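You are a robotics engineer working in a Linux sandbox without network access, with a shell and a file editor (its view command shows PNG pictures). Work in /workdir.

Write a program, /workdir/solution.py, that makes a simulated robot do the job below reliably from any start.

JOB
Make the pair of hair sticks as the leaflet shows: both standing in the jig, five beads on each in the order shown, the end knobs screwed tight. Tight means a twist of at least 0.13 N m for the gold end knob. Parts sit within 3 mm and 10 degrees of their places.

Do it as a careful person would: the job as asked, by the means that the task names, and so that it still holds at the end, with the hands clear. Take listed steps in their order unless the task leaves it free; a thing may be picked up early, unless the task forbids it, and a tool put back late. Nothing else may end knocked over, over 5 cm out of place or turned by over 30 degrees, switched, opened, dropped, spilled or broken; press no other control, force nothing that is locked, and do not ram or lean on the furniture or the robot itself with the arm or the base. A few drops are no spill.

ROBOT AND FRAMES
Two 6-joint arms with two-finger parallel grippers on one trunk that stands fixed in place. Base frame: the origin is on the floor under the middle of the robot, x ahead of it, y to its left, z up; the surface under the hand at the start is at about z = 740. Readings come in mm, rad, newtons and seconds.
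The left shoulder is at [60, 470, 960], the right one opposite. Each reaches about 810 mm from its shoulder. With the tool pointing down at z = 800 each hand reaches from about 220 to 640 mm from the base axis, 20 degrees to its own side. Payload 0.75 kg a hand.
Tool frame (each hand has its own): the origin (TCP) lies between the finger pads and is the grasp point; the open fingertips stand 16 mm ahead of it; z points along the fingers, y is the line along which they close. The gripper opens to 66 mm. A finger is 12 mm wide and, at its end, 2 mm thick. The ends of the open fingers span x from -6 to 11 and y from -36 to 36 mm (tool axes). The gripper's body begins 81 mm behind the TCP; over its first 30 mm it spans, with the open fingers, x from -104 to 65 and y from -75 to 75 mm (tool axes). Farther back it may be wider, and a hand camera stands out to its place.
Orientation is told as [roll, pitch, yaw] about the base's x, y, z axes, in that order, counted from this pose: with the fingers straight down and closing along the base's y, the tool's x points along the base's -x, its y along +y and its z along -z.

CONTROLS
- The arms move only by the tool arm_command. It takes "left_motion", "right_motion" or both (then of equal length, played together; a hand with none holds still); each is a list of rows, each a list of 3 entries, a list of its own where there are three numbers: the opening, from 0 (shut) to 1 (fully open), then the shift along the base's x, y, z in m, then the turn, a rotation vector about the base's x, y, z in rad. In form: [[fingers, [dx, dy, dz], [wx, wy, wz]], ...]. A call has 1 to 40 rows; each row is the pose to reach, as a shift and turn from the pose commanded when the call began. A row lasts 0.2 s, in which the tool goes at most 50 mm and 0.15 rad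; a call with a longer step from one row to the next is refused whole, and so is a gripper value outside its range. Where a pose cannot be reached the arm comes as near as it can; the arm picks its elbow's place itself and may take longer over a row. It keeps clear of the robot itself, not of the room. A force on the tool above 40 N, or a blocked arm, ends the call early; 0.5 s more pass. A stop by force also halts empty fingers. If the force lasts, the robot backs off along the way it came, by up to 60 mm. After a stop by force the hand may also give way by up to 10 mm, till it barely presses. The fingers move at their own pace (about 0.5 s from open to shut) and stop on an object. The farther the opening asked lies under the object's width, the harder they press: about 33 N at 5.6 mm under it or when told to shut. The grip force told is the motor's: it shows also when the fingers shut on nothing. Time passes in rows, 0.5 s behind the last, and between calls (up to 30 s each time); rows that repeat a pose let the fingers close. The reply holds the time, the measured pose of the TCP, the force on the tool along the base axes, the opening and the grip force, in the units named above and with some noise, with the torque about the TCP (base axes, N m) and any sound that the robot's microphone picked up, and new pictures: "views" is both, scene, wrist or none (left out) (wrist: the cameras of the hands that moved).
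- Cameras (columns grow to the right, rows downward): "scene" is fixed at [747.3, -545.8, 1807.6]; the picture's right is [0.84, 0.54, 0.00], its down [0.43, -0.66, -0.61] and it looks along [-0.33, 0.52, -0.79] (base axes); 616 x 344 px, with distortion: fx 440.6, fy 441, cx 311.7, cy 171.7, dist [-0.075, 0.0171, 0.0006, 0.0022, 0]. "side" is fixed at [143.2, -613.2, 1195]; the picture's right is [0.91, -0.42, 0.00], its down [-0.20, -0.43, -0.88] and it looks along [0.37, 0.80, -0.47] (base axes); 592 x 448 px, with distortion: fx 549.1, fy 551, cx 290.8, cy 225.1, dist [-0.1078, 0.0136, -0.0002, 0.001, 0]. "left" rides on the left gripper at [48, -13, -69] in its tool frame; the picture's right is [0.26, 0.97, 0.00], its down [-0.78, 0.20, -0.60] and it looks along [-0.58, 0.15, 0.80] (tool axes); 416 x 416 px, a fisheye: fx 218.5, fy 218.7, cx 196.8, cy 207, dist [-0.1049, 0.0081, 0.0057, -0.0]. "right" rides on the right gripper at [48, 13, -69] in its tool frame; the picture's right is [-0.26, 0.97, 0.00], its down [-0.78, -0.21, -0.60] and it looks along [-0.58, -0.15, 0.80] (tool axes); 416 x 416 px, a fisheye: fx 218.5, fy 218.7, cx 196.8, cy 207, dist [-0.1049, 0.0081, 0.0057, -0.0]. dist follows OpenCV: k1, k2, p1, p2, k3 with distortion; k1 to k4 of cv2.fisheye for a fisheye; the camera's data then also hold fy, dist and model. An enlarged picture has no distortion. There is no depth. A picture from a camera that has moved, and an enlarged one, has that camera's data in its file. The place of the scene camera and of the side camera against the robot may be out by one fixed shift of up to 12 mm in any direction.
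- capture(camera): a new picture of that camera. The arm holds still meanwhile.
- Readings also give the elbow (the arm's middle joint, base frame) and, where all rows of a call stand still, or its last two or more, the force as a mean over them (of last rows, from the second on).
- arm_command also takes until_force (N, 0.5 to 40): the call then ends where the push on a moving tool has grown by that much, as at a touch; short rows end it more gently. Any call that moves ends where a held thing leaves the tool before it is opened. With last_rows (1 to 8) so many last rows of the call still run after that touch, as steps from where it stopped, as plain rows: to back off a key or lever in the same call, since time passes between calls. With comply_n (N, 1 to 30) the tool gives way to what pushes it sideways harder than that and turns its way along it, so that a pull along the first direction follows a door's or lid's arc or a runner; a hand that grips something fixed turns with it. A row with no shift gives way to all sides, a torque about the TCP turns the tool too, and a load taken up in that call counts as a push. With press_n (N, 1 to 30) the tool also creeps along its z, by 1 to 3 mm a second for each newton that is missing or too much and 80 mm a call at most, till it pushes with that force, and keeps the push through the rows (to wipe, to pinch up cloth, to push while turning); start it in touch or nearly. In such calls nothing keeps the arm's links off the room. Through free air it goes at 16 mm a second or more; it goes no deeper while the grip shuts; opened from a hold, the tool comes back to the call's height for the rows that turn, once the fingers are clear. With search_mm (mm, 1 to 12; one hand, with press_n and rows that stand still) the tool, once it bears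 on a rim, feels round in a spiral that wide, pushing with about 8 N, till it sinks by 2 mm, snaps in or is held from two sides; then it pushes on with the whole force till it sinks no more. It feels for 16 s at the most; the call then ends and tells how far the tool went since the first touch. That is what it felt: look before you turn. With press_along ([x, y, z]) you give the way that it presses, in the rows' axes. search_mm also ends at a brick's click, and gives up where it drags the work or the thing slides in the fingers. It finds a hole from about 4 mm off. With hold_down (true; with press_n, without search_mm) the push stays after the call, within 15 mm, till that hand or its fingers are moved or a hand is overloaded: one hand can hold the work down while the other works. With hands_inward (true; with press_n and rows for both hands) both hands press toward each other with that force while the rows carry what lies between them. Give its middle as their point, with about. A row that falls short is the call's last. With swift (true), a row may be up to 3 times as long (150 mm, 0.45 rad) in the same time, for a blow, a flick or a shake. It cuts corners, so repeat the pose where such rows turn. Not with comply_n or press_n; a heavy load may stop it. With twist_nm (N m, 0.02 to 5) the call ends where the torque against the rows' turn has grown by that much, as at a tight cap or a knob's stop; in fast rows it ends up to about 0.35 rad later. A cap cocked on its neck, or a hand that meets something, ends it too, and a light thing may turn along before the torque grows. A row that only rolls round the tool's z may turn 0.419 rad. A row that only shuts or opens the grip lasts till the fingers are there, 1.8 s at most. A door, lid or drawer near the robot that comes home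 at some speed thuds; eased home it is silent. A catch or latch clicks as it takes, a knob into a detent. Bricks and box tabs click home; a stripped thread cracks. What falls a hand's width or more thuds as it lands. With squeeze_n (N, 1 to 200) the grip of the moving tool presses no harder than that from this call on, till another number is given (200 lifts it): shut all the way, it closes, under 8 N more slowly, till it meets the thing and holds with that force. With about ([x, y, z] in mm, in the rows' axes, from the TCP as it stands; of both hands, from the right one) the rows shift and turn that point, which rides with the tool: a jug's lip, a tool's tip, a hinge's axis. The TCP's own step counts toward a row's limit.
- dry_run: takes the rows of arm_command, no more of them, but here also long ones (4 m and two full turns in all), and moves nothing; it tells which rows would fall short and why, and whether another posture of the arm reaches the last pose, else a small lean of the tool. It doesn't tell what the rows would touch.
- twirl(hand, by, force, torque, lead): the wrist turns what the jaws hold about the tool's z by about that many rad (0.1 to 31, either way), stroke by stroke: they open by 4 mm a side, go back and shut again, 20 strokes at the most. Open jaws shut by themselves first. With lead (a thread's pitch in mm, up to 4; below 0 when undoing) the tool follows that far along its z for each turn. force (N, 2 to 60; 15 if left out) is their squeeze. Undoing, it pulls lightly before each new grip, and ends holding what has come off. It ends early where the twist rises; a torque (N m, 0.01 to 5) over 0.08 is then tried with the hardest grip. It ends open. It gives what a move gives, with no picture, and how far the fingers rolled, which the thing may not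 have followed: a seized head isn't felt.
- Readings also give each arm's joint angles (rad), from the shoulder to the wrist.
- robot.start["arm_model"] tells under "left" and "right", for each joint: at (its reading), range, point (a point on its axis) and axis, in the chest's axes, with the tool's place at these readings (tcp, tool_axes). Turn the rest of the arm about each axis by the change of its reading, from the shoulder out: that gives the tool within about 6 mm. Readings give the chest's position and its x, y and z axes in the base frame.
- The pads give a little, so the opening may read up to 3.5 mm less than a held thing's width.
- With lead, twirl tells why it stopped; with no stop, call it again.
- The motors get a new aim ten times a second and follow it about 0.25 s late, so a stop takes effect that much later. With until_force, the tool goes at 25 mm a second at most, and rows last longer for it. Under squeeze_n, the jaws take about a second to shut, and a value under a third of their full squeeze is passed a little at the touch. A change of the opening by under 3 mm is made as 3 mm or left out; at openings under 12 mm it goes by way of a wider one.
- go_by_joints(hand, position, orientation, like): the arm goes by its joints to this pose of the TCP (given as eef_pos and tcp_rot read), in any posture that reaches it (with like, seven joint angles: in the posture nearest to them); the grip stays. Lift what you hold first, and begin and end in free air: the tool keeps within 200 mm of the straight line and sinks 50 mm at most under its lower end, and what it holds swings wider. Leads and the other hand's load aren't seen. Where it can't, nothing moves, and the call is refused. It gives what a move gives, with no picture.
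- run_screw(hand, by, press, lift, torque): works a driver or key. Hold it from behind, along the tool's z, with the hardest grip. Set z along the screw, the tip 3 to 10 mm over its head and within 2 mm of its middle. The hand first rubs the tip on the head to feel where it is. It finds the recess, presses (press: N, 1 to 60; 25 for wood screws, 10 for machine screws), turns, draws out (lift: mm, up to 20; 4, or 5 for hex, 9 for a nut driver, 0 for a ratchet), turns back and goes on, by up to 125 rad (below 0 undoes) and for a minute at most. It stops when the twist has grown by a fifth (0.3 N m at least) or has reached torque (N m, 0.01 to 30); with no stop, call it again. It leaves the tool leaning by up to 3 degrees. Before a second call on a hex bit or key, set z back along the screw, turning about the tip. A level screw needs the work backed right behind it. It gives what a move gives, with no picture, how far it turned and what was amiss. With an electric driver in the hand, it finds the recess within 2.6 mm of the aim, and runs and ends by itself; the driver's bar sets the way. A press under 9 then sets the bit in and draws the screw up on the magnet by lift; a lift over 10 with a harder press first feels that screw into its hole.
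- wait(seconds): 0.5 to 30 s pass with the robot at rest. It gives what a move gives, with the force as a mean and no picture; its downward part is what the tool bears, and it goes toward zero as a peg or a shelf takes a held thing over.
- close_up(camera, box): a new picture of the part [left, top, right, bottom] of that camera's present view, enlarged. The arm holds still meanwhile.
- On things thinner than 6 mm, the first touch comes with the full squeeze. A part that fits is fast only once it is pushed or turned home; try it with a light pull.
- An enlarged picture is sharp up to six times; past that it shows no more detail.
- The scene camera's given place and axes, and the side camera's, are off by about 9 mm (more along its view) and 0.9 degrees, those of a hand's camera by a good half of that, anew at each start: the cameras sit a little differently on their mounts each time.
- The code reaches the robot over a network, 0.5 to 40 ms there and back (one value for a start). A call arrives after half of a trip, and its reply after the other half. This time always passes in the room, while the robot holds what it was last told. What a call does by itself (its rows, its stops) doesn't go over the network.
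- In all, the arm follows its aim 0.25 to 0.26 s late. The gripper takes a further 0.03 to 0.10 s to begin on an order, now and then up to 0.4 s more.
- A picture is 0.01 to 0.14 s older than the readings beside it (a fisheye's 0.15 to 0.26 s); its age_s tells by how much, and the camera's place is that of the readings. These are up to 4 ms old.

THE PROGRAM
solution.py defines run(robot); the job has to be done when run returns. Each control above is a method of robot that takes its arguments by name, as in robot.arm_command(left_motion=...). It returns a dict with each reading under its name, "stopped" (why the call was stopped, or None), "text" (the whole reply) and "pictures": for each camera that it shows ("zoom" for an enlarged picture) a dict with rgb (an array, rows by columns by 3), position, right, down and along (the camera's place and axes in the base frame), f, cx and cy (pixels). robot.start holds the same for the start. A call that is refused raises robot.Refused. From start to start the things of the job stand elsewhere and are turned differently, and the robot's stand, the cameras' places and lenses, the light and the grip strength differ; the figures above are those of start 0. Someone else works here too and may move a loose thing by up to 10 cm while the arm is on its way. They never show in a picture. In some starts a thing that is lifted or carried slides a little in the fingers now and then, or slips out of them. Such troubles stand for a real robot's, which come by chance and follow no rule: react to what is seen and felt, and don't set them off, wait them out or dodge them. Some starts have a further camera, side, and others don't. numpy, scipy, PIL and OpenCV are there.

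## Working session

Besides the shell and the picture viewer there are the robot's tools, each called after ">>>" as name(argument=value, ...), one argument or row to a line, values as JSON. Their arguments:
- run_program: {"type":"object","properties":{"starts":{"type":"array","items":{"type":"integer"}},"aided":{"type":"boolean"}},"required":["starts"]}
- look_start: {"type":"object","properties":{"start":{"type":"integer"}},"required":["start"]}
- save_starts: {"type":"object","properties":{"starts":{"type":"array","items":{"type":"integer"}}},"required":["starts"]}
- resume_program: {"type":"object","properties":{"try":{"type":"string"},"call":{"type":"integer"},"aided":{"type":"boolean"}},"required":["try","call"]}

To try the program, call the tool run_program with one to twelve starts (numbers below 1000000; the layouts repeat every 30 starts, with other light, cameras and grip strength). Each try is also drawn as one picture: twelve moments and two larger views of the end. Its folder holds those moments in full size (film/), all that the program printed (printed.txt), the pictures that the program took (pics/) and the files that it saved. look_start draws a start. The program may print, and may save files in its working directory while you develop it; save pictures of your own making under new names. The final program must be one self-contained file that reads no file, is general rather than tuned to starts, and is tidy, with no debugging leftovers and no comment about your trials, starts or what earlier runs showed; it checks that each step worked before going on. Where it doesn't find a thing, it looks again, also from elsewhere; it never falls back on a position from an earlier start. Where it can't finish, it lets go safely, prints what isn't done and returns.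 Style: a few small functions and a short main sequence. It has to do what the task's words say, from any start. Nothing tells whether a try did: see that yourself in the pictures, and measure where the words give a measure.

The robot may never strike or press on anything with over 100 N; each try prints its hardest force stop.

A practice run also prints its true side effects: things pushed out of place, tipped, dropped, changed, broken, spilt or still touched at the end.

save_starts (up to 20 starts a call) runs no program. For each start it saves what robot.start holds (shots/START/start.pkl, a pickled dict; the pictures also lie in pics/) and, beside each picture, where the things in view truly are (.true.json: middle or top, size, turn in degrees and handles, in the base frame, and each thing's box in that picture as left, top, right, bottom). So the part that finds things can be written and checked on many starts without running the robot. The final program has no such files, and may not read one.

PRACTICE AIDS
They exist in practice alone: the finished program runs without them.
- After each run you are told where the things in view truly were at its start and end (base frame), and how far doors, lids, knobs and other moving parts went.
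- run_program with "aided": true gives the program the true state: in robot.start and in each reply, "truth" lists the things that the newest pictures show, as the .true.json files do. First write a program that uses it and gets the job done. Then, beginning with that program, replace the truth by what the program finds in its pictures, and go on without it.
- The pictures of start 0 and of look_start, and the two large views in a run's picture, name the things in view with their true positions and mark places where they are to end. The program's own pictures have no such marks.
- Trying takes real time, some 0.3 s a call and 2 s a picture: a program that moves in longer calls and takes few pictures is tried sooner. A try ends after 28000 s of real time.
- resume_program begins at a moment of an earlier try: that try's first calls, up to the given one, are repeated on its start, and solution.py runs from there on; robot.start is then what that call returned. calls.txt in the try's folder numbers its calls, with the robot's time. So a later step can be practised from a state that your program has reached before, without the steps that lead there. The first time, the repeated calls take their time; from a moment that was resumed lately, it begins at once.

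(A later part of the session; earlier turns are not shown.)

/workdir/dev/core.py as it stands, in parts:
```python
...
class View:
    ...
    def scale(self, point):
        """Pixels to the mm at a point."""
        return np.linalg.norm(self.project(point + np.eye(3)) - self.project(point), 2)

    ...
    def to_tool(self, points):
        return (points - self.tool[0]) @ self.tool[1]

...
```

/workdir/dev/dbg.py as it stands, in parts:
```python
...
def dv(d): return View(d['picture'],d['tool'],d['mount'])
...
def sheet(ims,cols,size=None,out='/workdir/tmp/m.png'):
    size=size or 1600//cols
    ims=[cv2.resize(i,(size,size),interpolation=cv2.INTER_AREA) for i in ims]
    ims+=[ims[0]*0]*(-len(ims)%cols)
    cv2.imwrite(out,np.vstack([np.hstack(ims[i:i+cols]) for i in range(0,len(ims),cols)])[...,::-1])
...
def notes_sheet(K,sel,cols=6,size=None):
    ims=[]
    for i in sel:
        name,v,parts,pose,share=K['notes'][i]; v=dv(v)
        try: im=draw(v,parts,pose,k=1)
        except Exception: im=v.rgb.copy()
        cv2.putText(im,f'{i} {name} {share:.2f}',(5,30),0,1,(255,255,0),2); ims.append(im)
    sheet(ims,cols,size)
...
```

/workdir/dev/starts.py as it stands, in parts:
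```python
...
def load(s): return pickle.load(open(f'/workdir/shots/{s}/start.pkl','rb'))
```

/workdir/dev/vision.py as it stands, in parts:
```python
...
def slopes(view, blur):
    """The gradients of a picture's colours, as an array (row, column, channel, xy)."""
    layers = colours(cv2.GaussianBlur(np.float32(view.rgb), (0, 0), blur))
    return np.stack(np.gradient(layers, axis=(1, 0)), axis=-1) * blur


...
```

>>> run_program(
  starts=[31,38,43],
)

```text
start 31: the program ran to its end; ended at 302 s after 122 calls; force stops 0; side effects: none; picture: runs/041_start31/film.png
truly, at the start (base frame, mm): brown hair stick middle [438.0, 302.0, 764.0], turned 0.0 degrees; gold spacer bead middle [436.0, -221.0, 748.0], turned -115.0 degrees; pink barrel bead middle [430.0, -117.0, 751.0], turned -115.0 degrees; white pearl bead middle [462.0, -284.0, 752.0], turned -115.0 degrees; teal faceted bead middle [455.0, -179.0, 751.0], turned -115.0 degrees; purple drum bead middle [371.0, -242.0, 749.0], turned -115.0 degrees; brown hair stick middle [486.0, 302.0, 764.0], turned 0.0 degrees; gold spacer bead middle [520.0, -159.0, 748.0], turned -115.0 degrees; pink barrel bead middle [417.0, -263.0, 751.0], turned -115.0 degrees; white pearl bead middle [410.0, -158.0, 752.0], turned -115.0 degrees; teal faceted bead middle [391.0, -200.0, 751.0], turned -115.0 degrees; purple drum bead middle [501.0, -200.0, 749.0], turned -115.0 degrees; gold end knob middle [592.0, 324.0, 757.0], turned -90.0 degrees; gold end knob middle [592.0, 270.0, 757.0], turned -86.0 degrees; orange barrel bead middle [475.0, -138.0, 751.0], turned -115.0 degrees; bead tray middle [446.0, -200.0, 744.0], turned -115.0 degrees
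truly, at the end (base frame, mm): brown hair stick middle [438.0, 302.0, 764.0], turned 0.0 degrees; gold spacer bead middle [436.0, -221.0, 748.0], turned -115.0 degrees; pink barrel bead middle [430.0, -117.0, 751.0], turned -115.0 degrees; white pearl bead middle [462.0, -284.0, 752.0], turned -115.0 degrees; teal faceted bead middle [455.0, -179.0, 751.0], turned -115.0 degrees; purple drum bead middle [371.0, -242.0, 749.0], turned -115.0 degrees; brown hair stick middle [486.0, 302.0, 764.0], turned 0.0 degrees; gold spacer bead middle [520.0, -159.0, 748.0], turned -115.0 degrees; pink barrel bead middle [417.0, -263.0, 751.0], turned -115.0 degrees; white pearl bead middle [410.0, -158.0, 752.0], turned -115.0 degrees; teal faceted bead middle [391.0, -200.0, 751.0], turned -115.0 degrees; purple drum bead middle [501.0, -200.0, 749.0], turned -115.0 degrees; gold end knob middle [592.0, 324.0, 757.0], turned -90.0 degrees; gold end knob middle [592.0, 270.0, 757.0], turned -86.0 degrees; orange barrel bead middle [475.0, -138.0, 751.0], turned -115.0 degrees; leaflet middle [726.0, 10.0, 873.0], turned -85.0 degrees
=== 0 calibrating the arms 0 0
matches 4661 [ -0.     1.56   2.39 -23.39 -26.6   45.86]
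matches 4401 [ 0.   -1.82 -2.87 41.13 18.16 -4.52]
=== 1 finding the jig 115.5 59
=== 2 standing the right stick in the jig 142.2 78
Trying again: a slot of the jig is not where it should be.
in slot [-1.98  5.58 -5.05] 0.38
Trying again: a slot of the jig is not where it should be.
in slot [ 0.03 -6.05  6.41] 0.44
Trying again: a slot of the jig is not where it should be.
in slot [ 3.8   5.39 -0.11] 0.35
Trying again: a slot of the jig is not where it should be.
in slot [-0.32 -7.1   5.85] 0.36
Trying again: a slot of the jig is not where it should be.
in slot [-1.9   5.62 -5.07] 0.36
Trying again: a slot of the jig is not where it should be.
in slot [-1.76  5.55 -4.78] 0.4
Trying again: a slot of the jig is not where it should be.
FAILED standing the right stick in the jig

start 38: the program ran to its end; ended at 304 s after 118 calls; force stops 0; side effects: none; picture: runs/041_start38/film.png
truly, at the start (base frame, mm): brown hair stick middle [288.0, 352.0, 764.0], turned 0.0 degrees; gold spacer bead middle [350.0, -180.0, 748.0], turned -117.0 degrees; pink barrel bead middle [347.0, -75.0, 751.0], turned -117.0 degrees; white pearl bead middle [374.0, -244.0, 752.0], turned -117.0 degrees; teal faceted bead middle [371.0, -139.0, 751.0], turned -117.0 degrees; purple drum bead middle [285.0, -198.0, 749.0], turned -117.0 degrees; brown hair stick middle [336.0, 352.0, 764.0], turned 0.0 degrees; gold spacer bead middle [437.0, -121.0, 748.0], turned -117.0 degrees; pink barrel bead middle [329.0, -221.0, 751.0], turned -117.0 degrees; white pearl bead middle [327.0, -116.0, 752.0], turned -117.0 degrees; teal faceted bead middle [306.0, -157.0, 751.0], turned -117.0 degrees; purple drum bead middle [416.0, -162.0, 749.0], turned -117.0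 degrees; gold end knob middle [447.0, 374.0, 757.0], turned -86.0 degrees; gold end knob middle [442.0, 326.0, 757.0], turned -90.0 degrees; orange barrel bead middle [392.0, -98.0, 751.0], turned -117.0 degrees; bead tray middle [361.0, -160.0, 744.0], turned -117.0 degrees
truly, at the end (base frame, mm): brown hair stick middle [288.0, 352.0, 764.0], turned 0.0 degrees; gold spacer bead middle [350.0, -180.0, 748.0], turned -117.0 degrees; pink barrel bead middle [347.0, -75.0, 751.0], turned -117.0 degrees; white pearl bead middle [374.0, -244.0, 752.0], turned -117.0 degrees; teal faceted bead middle [371.0, -139.0, 751.0], turned -117.0 degrees; purple drum bead middle [285.0, -198.0, 749.0], turned -117.0 degrees; brown hair stick middle [336.0, 352.0, 764.0], turned 0.0 degrees; gold spacer bead middle [437.0, -121.0, 748.0], turned -117.0 degrees; pink barrel bead middle [329.0, -221.0, 751.0], turned -117.0 degrees; white pearl bead middle [327.0, -116.0, 752.0], turned -117.0 degrees; teal faceted bead middle [306.0, -157.0, 751.0], turned -117.0 degrees; purple drum bead middle [416.0, -162.0, 749.0], turned -117.0 degrees; gold end knob middle [447.0, 374.0, 757.0], turned -86.0 degrees; gold end knob middle [442.0, 326.0, 757.0], turned -90.0 degrees; bandana middle [390.0, -440.0, 744.0], its own corners [[192.0, -536.0, 740.0], [445.0, -456.0, 744.0], [595.0, -390.0, 741.0], [286.0, -521.0, 741.0]], 60% lying open; green faceted bead middle [395.0, -203.0, 751.0], turned -117.0 degrees
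=== 0 calibrating the arms 0 0
matches 2898 [  0.     1.18   1.8  -33.66   4.98 -38.04]
matches 6120 [  0.     0.45   1.28  21.33 -17.12  24.79]
=== 1 finding the jig 118.4 59
=== 2 standing the right stick in the jig 144.8 78
Trying again: a slot of the jig is not where it should be.
in slot [4.22 2.65 1.52] 0.08
Trying again: a slot of the jig is not where it should be.
in slot [ 1.29  1.74 -0.06] 0.06
Trying again: a slot of the jig is not where it should be.
in slot [ 3.87 -0.23  2.61] 0.08
Trying again: a slot of the jig is not where it should be.
in slot [4.55 1.82 2.07] 0.1
Trying again: a slot of the jig is not where it should be.
in slot [5.3  3.98 1.47] 0.1
Trying again: a slot of the jig is not where it should be.
in slot [4.28 3.08 1.26] 0.1
Trying again: a slot of the jig is not where it should be.
FAILED standing the right stick in the jig

start 43: the program ran to its end; ended at 598 s after 281 calls; force stops 0; side effects: none; picture: runs/041_start43/film.png
truly, at the start (base frame, mm): brown hair stick middle [338.0, 302.0, 764.0], turned 0.0 degrees; gold spacer bead middle [398.0, -214.0, 748.0], turned -81.0 degrees; pink barrel bead middle [334.0, -132.0, 751.0], turned -81.0 degrees; white pearl bead middle [455.0, -252.0, 752.0], turned -81.0 degrees; teal faceted bead middle [391.0, -169.0, 751.0], turned -81.0 degrees; purple drum bead middle [357.0, -268.0, 749.0], turned -81.0 degrees; brown hair stick middle [386.0, 302.0, 764.0], turned 0.0 degrees; gold spacer bead middle [433.0, -116.0, 748.0], turned -81.0 degrees; pink barrel bead middle [406.0, -260.0, 751.0], turned -81.0 degrees; white pearl bead middle [342.0, -177.0, 752.0], turned -81.0 degrees; teal faceted bead middle [349.0, -223.0, 751.0], turned -81.0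 degrees; purple drum bead middle [440.0, -161.0, 749.0], turned -81.0 degrees; gold end knob middle [448.0, 373.0, 748.0], turned 140.0 degrees; gold end knob middle [493.0, 274.0, 757.0], turned -93.0 degrees; orange barrel bead middle [384.0, -124.0, 751.0], turned -81.0 degrees; bead tray middle [395.0, -192.0, 744.0], turned -81.0 degrees
truly, at the end (base frame, mm): brown hair stick middle [546.0, 47.0, 746.0], turned -58.0 degrees; gold spacer bead middle [398.0, -214.0, 748.0], turned -81.0 degrees; pink barrel bead middle [334.0, -132.0, 751.0], turned -81.0 degrees; white pearl bead middle [455.0, -252.0, 752.0], turned -81.0 degrees; teal faceted bead middle [391.0, -169.0, 751.0], turned -81.0 degrees; purple drum bead middle [357.0, -268.0, 749.0], turned -81.0 degrees; brown hair stick middle [534.0, 71.0, 747.0], turned -149.0 degrees; gold spacer bead middle [433.0, -116.0, 748.0], turned -81.0 degrees; pink barrel bead middle [406.0, -260.0, 751.0], turned -81.0 degrees; white pearl bead middle [342.0, -177.0, 752.0], turned -81.0 degrees; teal faceted bead middle [349.0, -223.0, 751.0], turned -81.0 degrees; purple drum bead middle [440.0, -161.0, 749.0], turned -81.0 degrees; gold end knob middle [448.0, 373.0, 748.0], turned 140.0 degrees; gold end knob middle [493.0, 274.0, 757.0], turned -93.0 degrees; bead tray middle [395.0, -192.0, 744.0], turned -81.0 degrees; green faceted bead middle [448.0, -206.0, 751.0], turned -81.0 degrees
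=== 0 calibrating the arms 0 0
matches 2973 [ -0.     0.94  -5.34 -20.42 -19.42 -14.28]
matches 5777 [  0.     1.79  -2.79 -76.14  -8.42  79.92]
=== 1 finding the jig 118.5 59
=== 2 standing the right stick in the jig 145.0 78
slot [431.98  43.94 818.86] [ 0.19  1.14 -0.13]
slot [431.1   44.06 818.86] held [-18.03  -7.11 -14.99] [-0.74 -0.09 -0.67]
ease [ 0.  0. -0.] [-0.12  0.68  0.09] [ 1.1 -1.7 -1.5] 9.9
down [  2.76  -0.45 -62.43] [ 1.2 -0.9  1.3]
in slot [-1.97  0.38 -1.06] 0.24
Trying again: the stick does not stand in its slot.
in slot [ 2.09  3.77 -0.2 ] 0.18
slot [431.63  43.93 819.07] [-0.15  1.13  0.07]
slot [431.4   43.81 819.07] held [-21.37  -4.39  -6.83] [-0.88 -0.06 -0.47]
ease [ 0.  0. -0.] [ 0.8  -0.62  5.03] [-0.6  2.2  0.4] 9.6
ease [ 1.3   0.01 -0.  ] [1.6  0.02 4.74] [0.6 1.9 1.4] 9.6
ease [-1.3  -0.01  0.  ] [ 0.59 -1.02  4.95] [ 0.1 -0.3  0.5] 9.6
ease [-0.01  1.3  -0.08] [ 0.7  -1.13  4.91] [ 0.2 -0.4 -0.1] 9.6
ease [ 0.01 -1.3   0.08] [ 1.13 -0.25  4.42] [-2.   5.2 -0.6] 9.6
down [ 16.81  -0.29 -23.29] [ 3.8  6.7 19.1]
in slot [3.1  3.91 0.41] 0.18
Trying again: the stick does not stand in its slot.
in slot [2.94 3.93 0.35] 0.15
slot [431.24  43.82 819.26] [-0.55  1.02  0.26]
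Trying again: the left arm finds no free way to [504. 106. 876.].
in slot [2.42 1.44 0.76] 0.2
slot [432.01  43.93 818.83] [ 0.23  1.13 -0.17]
Trying again: the left arm finds no free way to [545.  39. 819.].
in slot [3.79 1.9  1.59] 0.28
slot [431.05  43.83 819.45] [-0.74  1.03  0.45]
Trying again: the left arm finds no free way to [547.  76. 819.].
in slot [4.48 2.69 1.56] 0.24
slot [431.52  43.89 819.15] [-0.26  1.09  0.16]
Trying again: the left arm finds no free way to [546.  75. 819.].
in slot [1.43 1.37 0.33] 0.25
slot [431.68  43.9  818.93] [-0.1   1.1  -0.06]
Trying again: the left arm finds no free way to [542.  81. 819.].
FAILED standing the right stick in the jig
```

```bash
cd /workdir; ls runs/041_start31 runs/041_start31/film; cat tmp/pre.py; python3 - <<'EOF'
exec(open('/workdir/tmp/pre.py').read())
import pickle
ims=[]
for s in (31,38,43):
    K=pickle.load(open(f'runs/041_start{s}/K.pkl','rb'))
    print(s,[(i,n[0],round(n[4],2)) for i,n in enumerate(K['notes'])][:40])
EOF
```

```text
runs/041_start31:
K.pkl
calls.txt
ck_0.pkl
ck_1.pkl
film
film.png
log.txt
pics
printed.txt
solution.py

runs/041_start31/film:
00_0s.png
01_20s.png
02_32s.png
03_60s.png
04_81s.png
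05_99s.png
06_125s.png
07_157s.png
08_190s.png
09_230s.png
10_264s.png
11_302s.png
import os
os.chdir('/workdir')
for f in 'core vision job dbg starts'.split():
    if os.path.exists(f'dev/{f}.py'): exec(open(f'dev/{f}.py').read())
def loadK(r): return pickle.load(open(glob.glob(f'runs/{r}*/K.pkl')[0],'rb'))
31 [(0, 'slot', 0.98), (1, 'slot', 0.98), (2, 'slot', 1.0), (3, 'slot', 1.0), (4, 'slot', 0.97), (5, 'slot', 0.97), (6, 'slot', 1.0), (7, 'slot', 0.98), (8, 'slot', 0.55), (9, 'in', 0.38), (10, 'slot', 0.55), (11, 'in', 0.44), (12, 'slot', 0.74), (13, 'slot', 0.58), (14, 'in', 0.35), (15, 'slot', 0.58), (16, 'in', 0.36), (17, 'slot', 0.58), (18, 'in', 0.36), (19, 'slot', 0.79), (20, 'slot', 0.6), (21, 'in', 0.4), (22, 'slot', 0.55)]
38 [(0, 'slot', 1.0), (1, 'slot', 0.98), (2, 'slot', 0.98), (3, 'slot', 1.0), (4, 'slot', 0.89), (5, 'slot', 0.95), (6, 'slot', 1.0), (7, 'slot', 1.0), (8, 'slot', 0.55), (9, 'in', 0.08), (10, 'slot', 0.55), (11, 'in', 0.06), (12, 'slot', 0.53), (13, 'in', 0.08), (14, 'slot', 0.56), (15, 'in', 0.1), (16, 'slot', 0.53), (17, 'in', 0.1), (18, 'slot', 0.53), (19, 'in', 0.1), (20, 'slot', 0.42)]
43 [(0, 'slot', 1.0), (1, 'slot', 1.0), (2, 'slot', 0.89), (3, 'slot', 0.97), (4, 'slot', 1.0), (5, 'slot', 0.95), (6, 'slot', 0.98), (7, 'slot', 1.0), (8, 'slot', 0.81), (9, 'slot', 0.63), (10, 'stick', 1.0), (11, 'stick', 0.81), (12, 'stick', 0.97), (13, 'stick', 0.96), (14, 'stick', 0.74), (15, 'stick', 0.86), (16, 'stick', 0.96), (17, 'stick', 0.86), (18, 'stick', 0.93), (19, 'stick', 0.95), (20, 'stick', 0.96), (21, 'stick', 0.86), (22, 'stick', 0.95), (23, 'stick', 0.95), (24, 'stick', 1.0), (25, 'slot', 1.0), (26, 'in', 0.24), (27, 'in', 0.18), (28, 'slot', 0.76), (29, 'slot', 0.68), (30, 'stick', 1.0), (31, 'stick', 1.0), (32, 'stick', 0.95),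 (33, 'stick', 1.0), (34, 'stick', 0.97), (35, 'stick', 1.0), (36, 'stick', 1.0), (37, 'stick', 0.88), (38, 'stick', 1.0), (39, 'stick', 1.0)]
```

View /workdir/runs/041_start43/film.png

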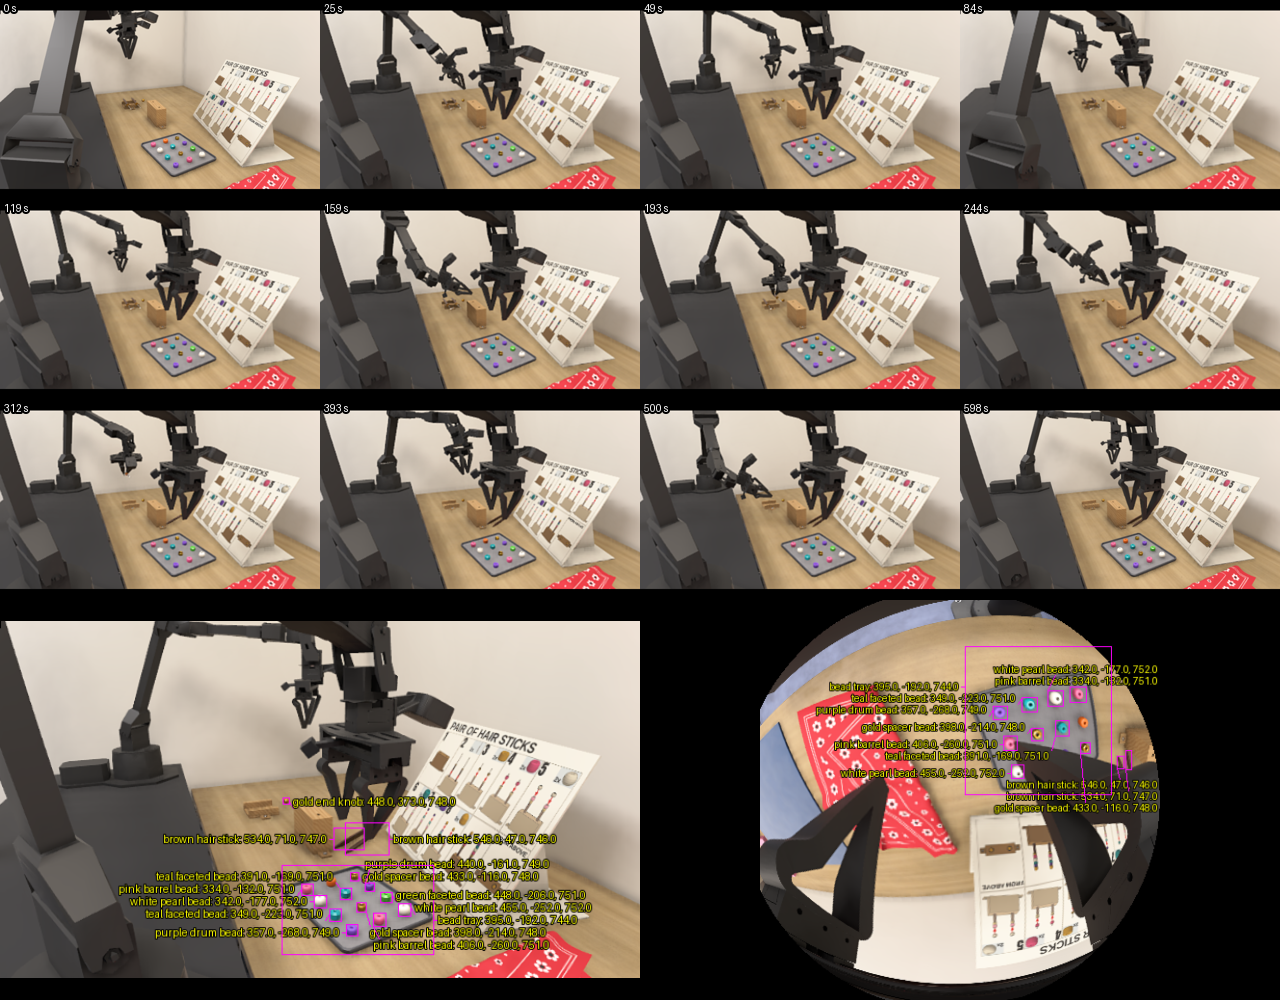

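```bash
cd /workdir; cat >> tmp/pre.py <<'EOF'
def Kof(r): return pickle.load(open(f'runs/{r}/K.pkl','rb'))
def multi(sel,cols=6,size=None):
    N=[]
    for r,idx in sel:
        K=Kof(r); N+=[K['notes'][i] for i in idx]
    notes_sheet({'notes':N},range(len(N)),cols,size)
EOF
python3 - <<'EOF'
exec(open('/workdir/tmp/pre.py').read())
multi([('041_start31',[0,8,9,12,13]),('041_start38',[0,8,9,20]),('041_start43',[8,9,22,23,24,25,26,27,28])],6,260)
EOF
```

```text
(no output)
```

View /workdir/tmp/m.png

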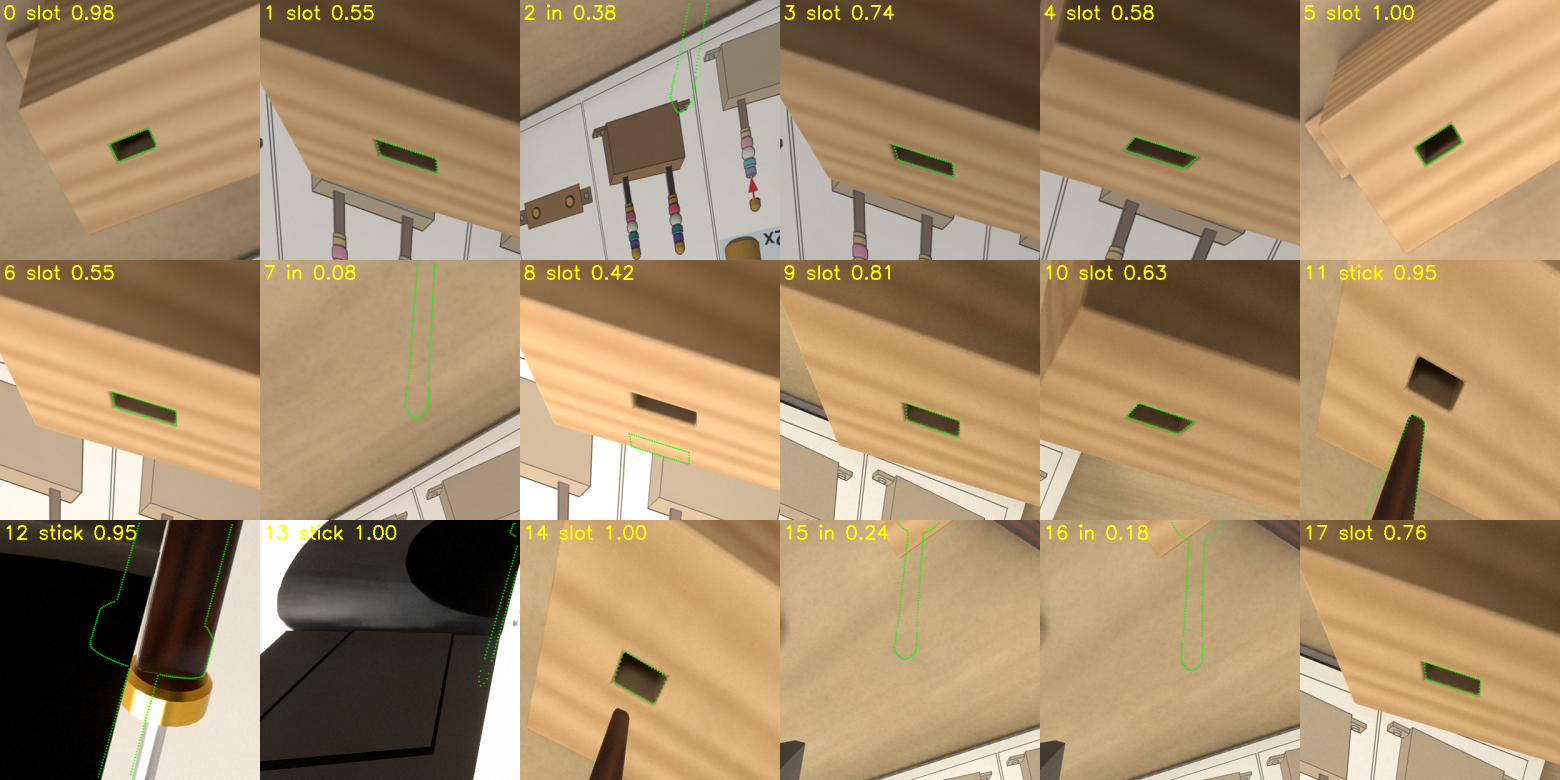

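```bash
cd /workdir; python3 - <<'EOF'
exec(open('/workdir/tmp/pre.py').read())
multi([('041_start43',list(range(10,25))+list(range(30,45)))],6,260)
EOF
```

```text
(no output)
```

View /workdir/tmp/m.png

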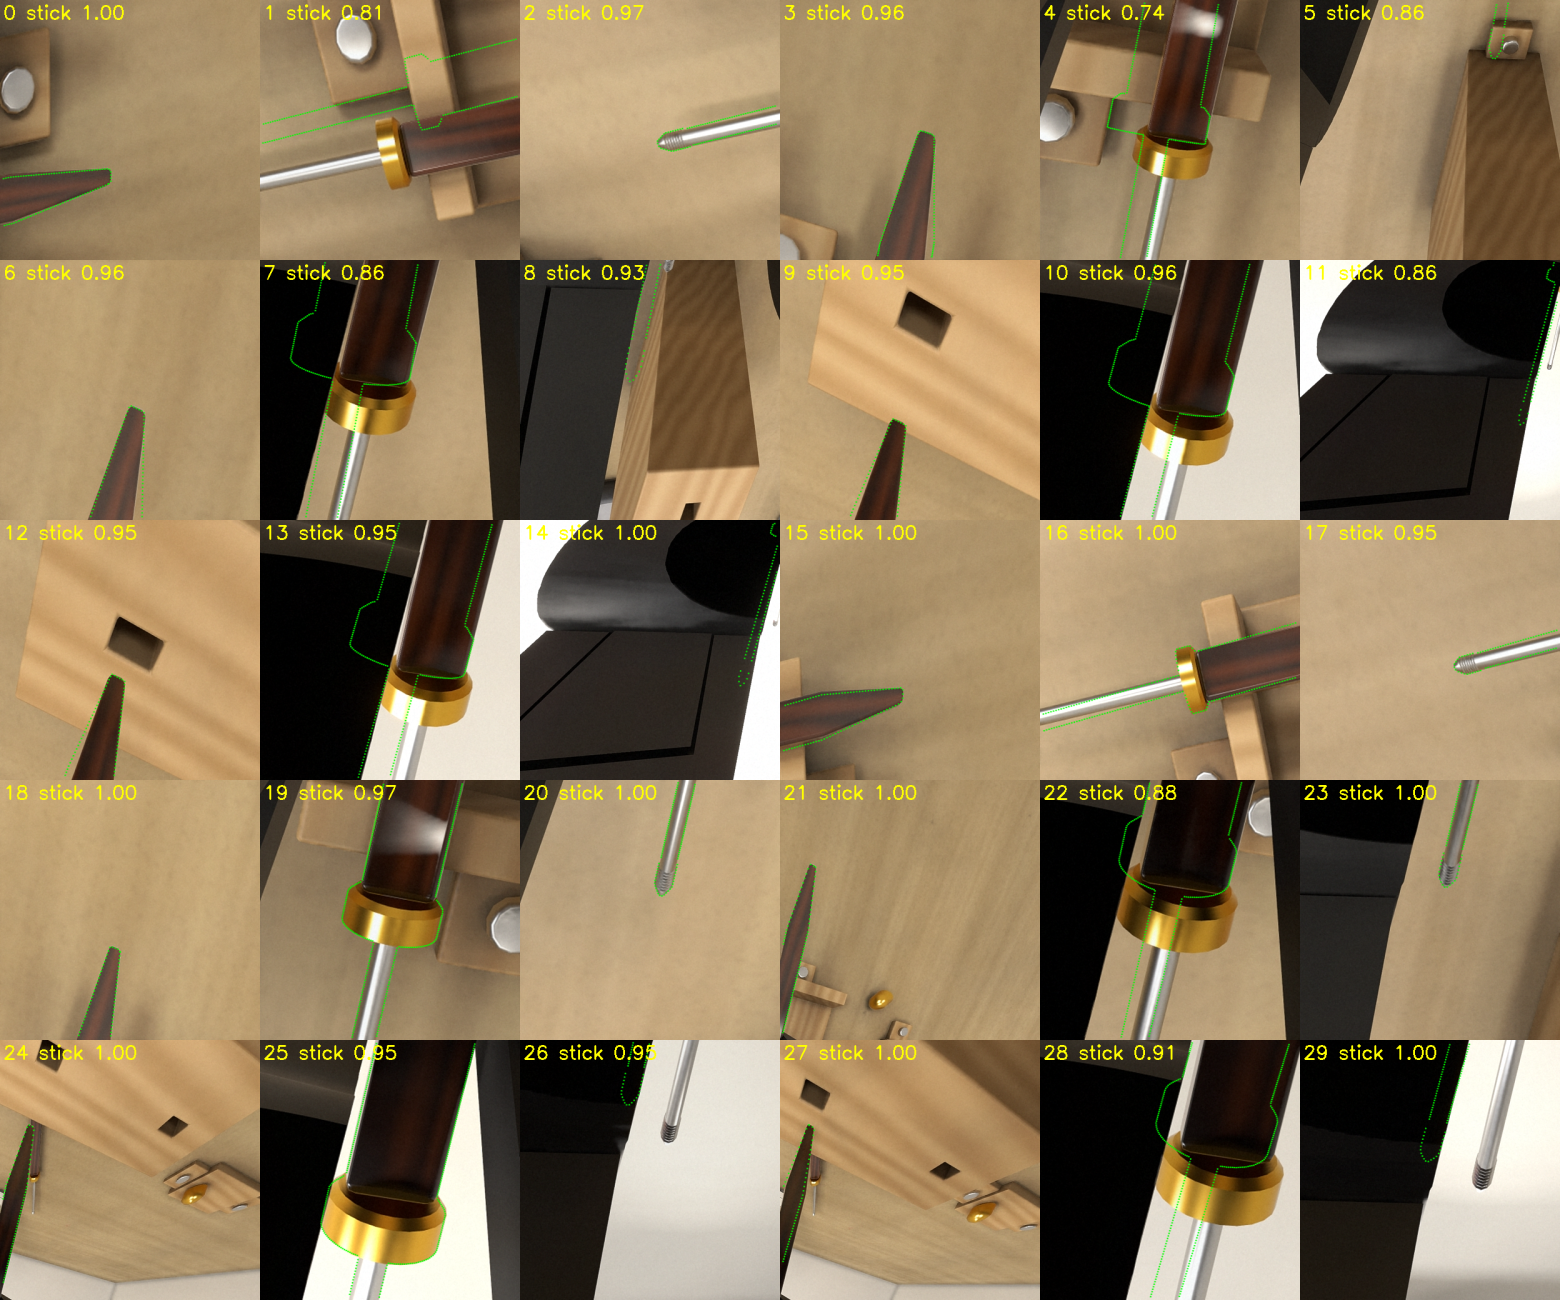

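```bash
cd /workdir; cat runs/023_start0/printed.txt | head -30; python3 - <<'EOF'
exec(open('/workdir/tmp/pre.py').read())
K=Kof('023_start0'); print([(i,n[0],round(n[4],2)) for i,n in enumerate(K['notes'])])
K=Kof('041_start43')
for i in (16,19,31,34,36,37,38):
    n=K['notes'][i]; v=dv(n[1]); print(i,v.rgb.shape,v.focal,v.middle,v.to_tool(n[3][0]),v.tool[1].T@n[3][1][:,2])
multi([('023_start0',range(0,24))],6,260)
EOF
```

```text
slot [466.76  27.94 817.81]
slot [466.6   27.68 817.81] held [-25.1    0.6  -11.21] [-0.9   0.   -0.43]
ease 0 0 [0.03 0.7  0.27] [ 0.2  0.3 -1.4] 9.8
down [ -0.32  -0.21 -64.85] [-2.3  0.6  0.5]
slot [467.53 107.55 819.19]
slot [467.93 107.57 819.19] held [-25.95   0.64  -9.81] [-0.9   0.   -0.43]
ease 0 0 [-0.24  0.07 -0.65] [-1.1  1.2 -1.9] 9.8
down [  0.11   0.58 -67.78] [-0.3  1.5 -1.6]
checkpoint sticks call 168
found gold spacer [ 395.25 -152.01  748.69] 0.31
seen [ 394.1  -152.32  744.44] 0.0 0.93
seen [ 394.72 -151.53  746.17] 0.0 0.9
at [0.55 0.44 0.51] [ 2.06  0.06 14.62]
held [ 2.06  0.   14.62] [ 1.75  0.32 15.22] [-0.01  0.01  1.  ] 0.9 13.8
held [ 1.75  0.32 15.22] [ 1.57  0.   16.29] [-0.02  0.02  1.  ] 0.84 13.8
put [0.78 0.69 1.59] [ 1.4  2.9 -1.1]
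staged [359.79  47.73 741.46] 0.0 0.86
seen [359.83  58.42 739.98] 0.0 0.02
Traceback (most recent call last):
  File "solution.py", line 1143, in run
    try: main(robot)
         ~~~~^^^^^^^
  File "solution.py", line 1171, in main
    thread_bead(b,b.slots[0],0)
    ~~~~~~~~~~~^^^^^^^^^^^^^^^^
  File "solution.py", line 1086, in thread_bead
[(0, 'slot', 0.7), (1, 'slot', 0.75), (2, 'stick', 1.0), (3, 'stick', 0.74), (4, 'stick', 1.0), (5, 'stick', 1.0), (6, 'stick', 0.92), (7, 'stick', 1.0), (8, 'stick', 1.0), (9, 'stick', 0.99), (10, 'stick', 1.0), (11, 'stick', 1.0), (12, 'stick', 0.99), (13, 'stick', 0.87), (14, 'stick', 1.0), (15, 'stick', 0.99), (16, 'stick', 0.91), (17, 'slot', 0.93), (18, 'stick', 0.99), (19, 'slot', 0.8), (20, 'slot', 0.7), (21, 'stick', 1.0), (22, 'stick', 0.88), (23, 'stick', 0.94), (24, 'stick', 1.0), (25, 'stick', 0.95), (26, 'stick', 0.93), (27, 'stick', 1.0), (28, 'stick', 0.99), (29, 'stick', 1.0), (30, 'stick', 1.0), (31, 'stick', 0.99), (32, 'stick', 0.91), (33, 'stick', 1.0), (34, 'stick', 0.99), (35, 'stick', 0.96), (36, 'slot', 0.97), (37, 'stick', 0.99), (38, 'gold spacer', np.float64(0.58)), (39, 'gold spacer', np.float64(0.7)), (40, 'gold spacer', np.float64(0.69)), (41, 'gold spacer', np.float64(0.93)), (42, 'gold spacer', np.float64(0.9)), (43, 'held', np.float64(0.9)), (44, 'held', np.float64(0.84)), (45, 'gold spacer', np.float64(0.86)), (46, 'gold spacer', np.float64(0.02))]
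16 (416, 416, 3) [628.5 628.5] [ 55.2 930.8] [-19.16   3.35 -16.82] [-0.74  0.   -0.67]
19 (416, 416, 3) [594.6 594.6] [ 35.6 914.9] [-19.19  -4.23 -14.53] [-0.75 -0.06 -0.66]
31 (416, 416, 3) [1134.5 1134.5] [ 502.9 1342.4] [ 65.13 -66.32 231.26] [-0.44 -0.9   0.01]
34 (416, 416, 3) [1188.1 1188.1] [304.6  -0.2] [-38.18   0.14  15.19] [-0.89 -0.   -0.45]
36 (416, 416, 3) [205. 205.] [-23.8 439.4] [-25.65   0.61 -10.72] [-0.89 -0.   -0.45]
37 (416, 416, 3) [1051. 1051.] [ 279.1 -135.8] [-22.31  -0.2   -6.23] [-0.89 -0.   -0.45]
38 (416, 416, 3) [686.1 686.1] [ 390.1 -545.6] [-26.12   0.54 -11.01] [-0.89 -0.   -0.45]
```

View /workdir/tmp/m.png

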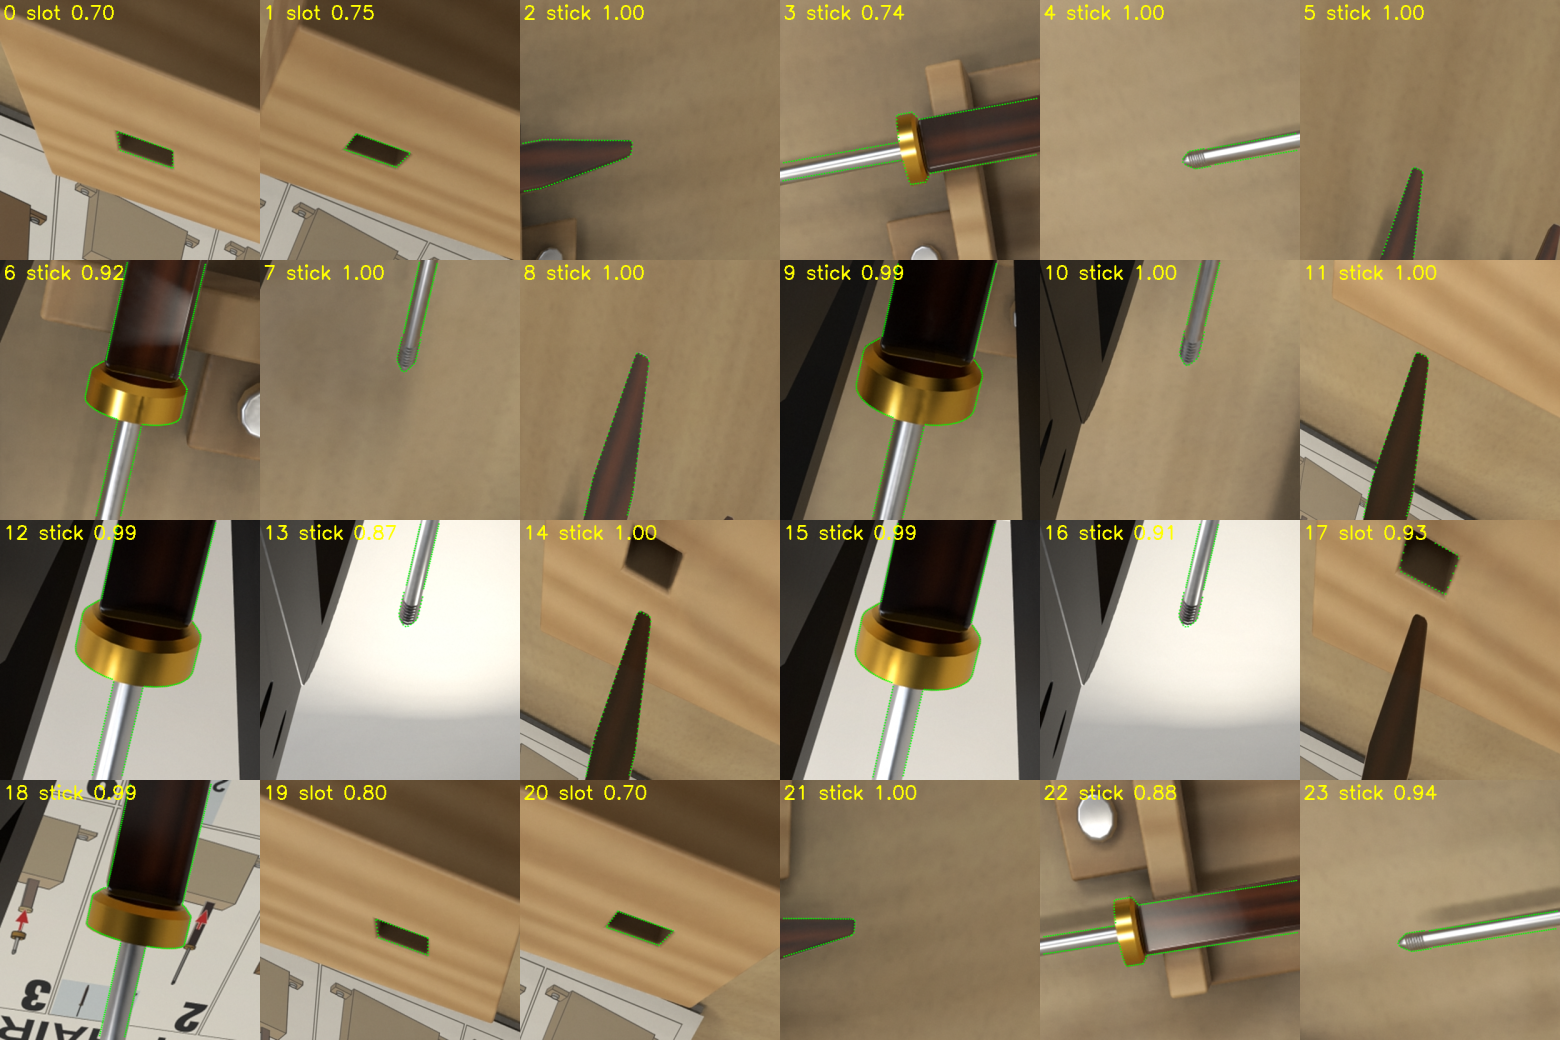

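```bash
cd /workdir; python3 - <<'EOF'
exec(open('/workdir/tmp/pre.py').read())
ims=[]
for r,idx in (('041_start43',[11,14,37,41,44,8]),('041_start31',[8,9]),('041_start38',[8]),('023_start0',[3,9,13])):
    K=Kof(r)
    for i in idx:
        v=dv(K['notes'][i][1]); f=slopes(v,1.2); n=np.linalg.norm(f,axis=(2,3))
        g=cv2.medianBlur(np.uint8(np.clip(n*2000,0,255)),41)/2000
        print(r,i,np.percentile(g,[5,50,95])*1000,np.percentile(n,[90,99])*1000, v.scale(K['notes'][i][3][0]))
        ims.append(np.uint8(np.clip(np.stack([n/0.04]*3,-1),0,1)*255)); ims.append(np.uint8(np.clip(np.stack([n/(g+0.002)/8]*3,-1),0,1)*255))
sheet(ims,6,260)
EOF
```

```text
041_start43 11 [ 5.   8.5 37.5] [ 51.91 193.72] 8.311468365646439
041_start43 14 [ 5.   9.5 43. ] [ 59.25 204.44] 11.355569973729814
041_start43 37 [ 4.5 19.  54.5] [ 81.48 423.66] 13.13045321729942
041_start43 41 [ 3.   4.  29.5] [ 33.5  249.85] 7.816004747034399
041_start43 44 [ 2.5 17.5 29. ] [ 38.24 271.64] 9.720335350086007
041_start43 8 [ 4.   8.5 15. ] [ 29.31 162.46] 9.63905024143002
041_start31 8 [ 1.5  6.  15.5] [ 33.47 159.03] 10.090278198507681
041_start31 9 [ 1.5  3.5 21.5] [ 82.17 273.45] 9.741556257933562
041_start38 8 [ 1.5  5.5 14. ] [ 22.61 146.07] 10.555894583455286
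023_start0 3 [ 3.   4.5 38. ] [ 44.9  193.41] 8.00007007812171
023_start0 9 [ 3. 10. 48.] [ 77.35 289.77] 14.104821719305125
023_start0 13 [ 1.   2.  12.5] [ 13.14 255.07] 9.059088664142614
```

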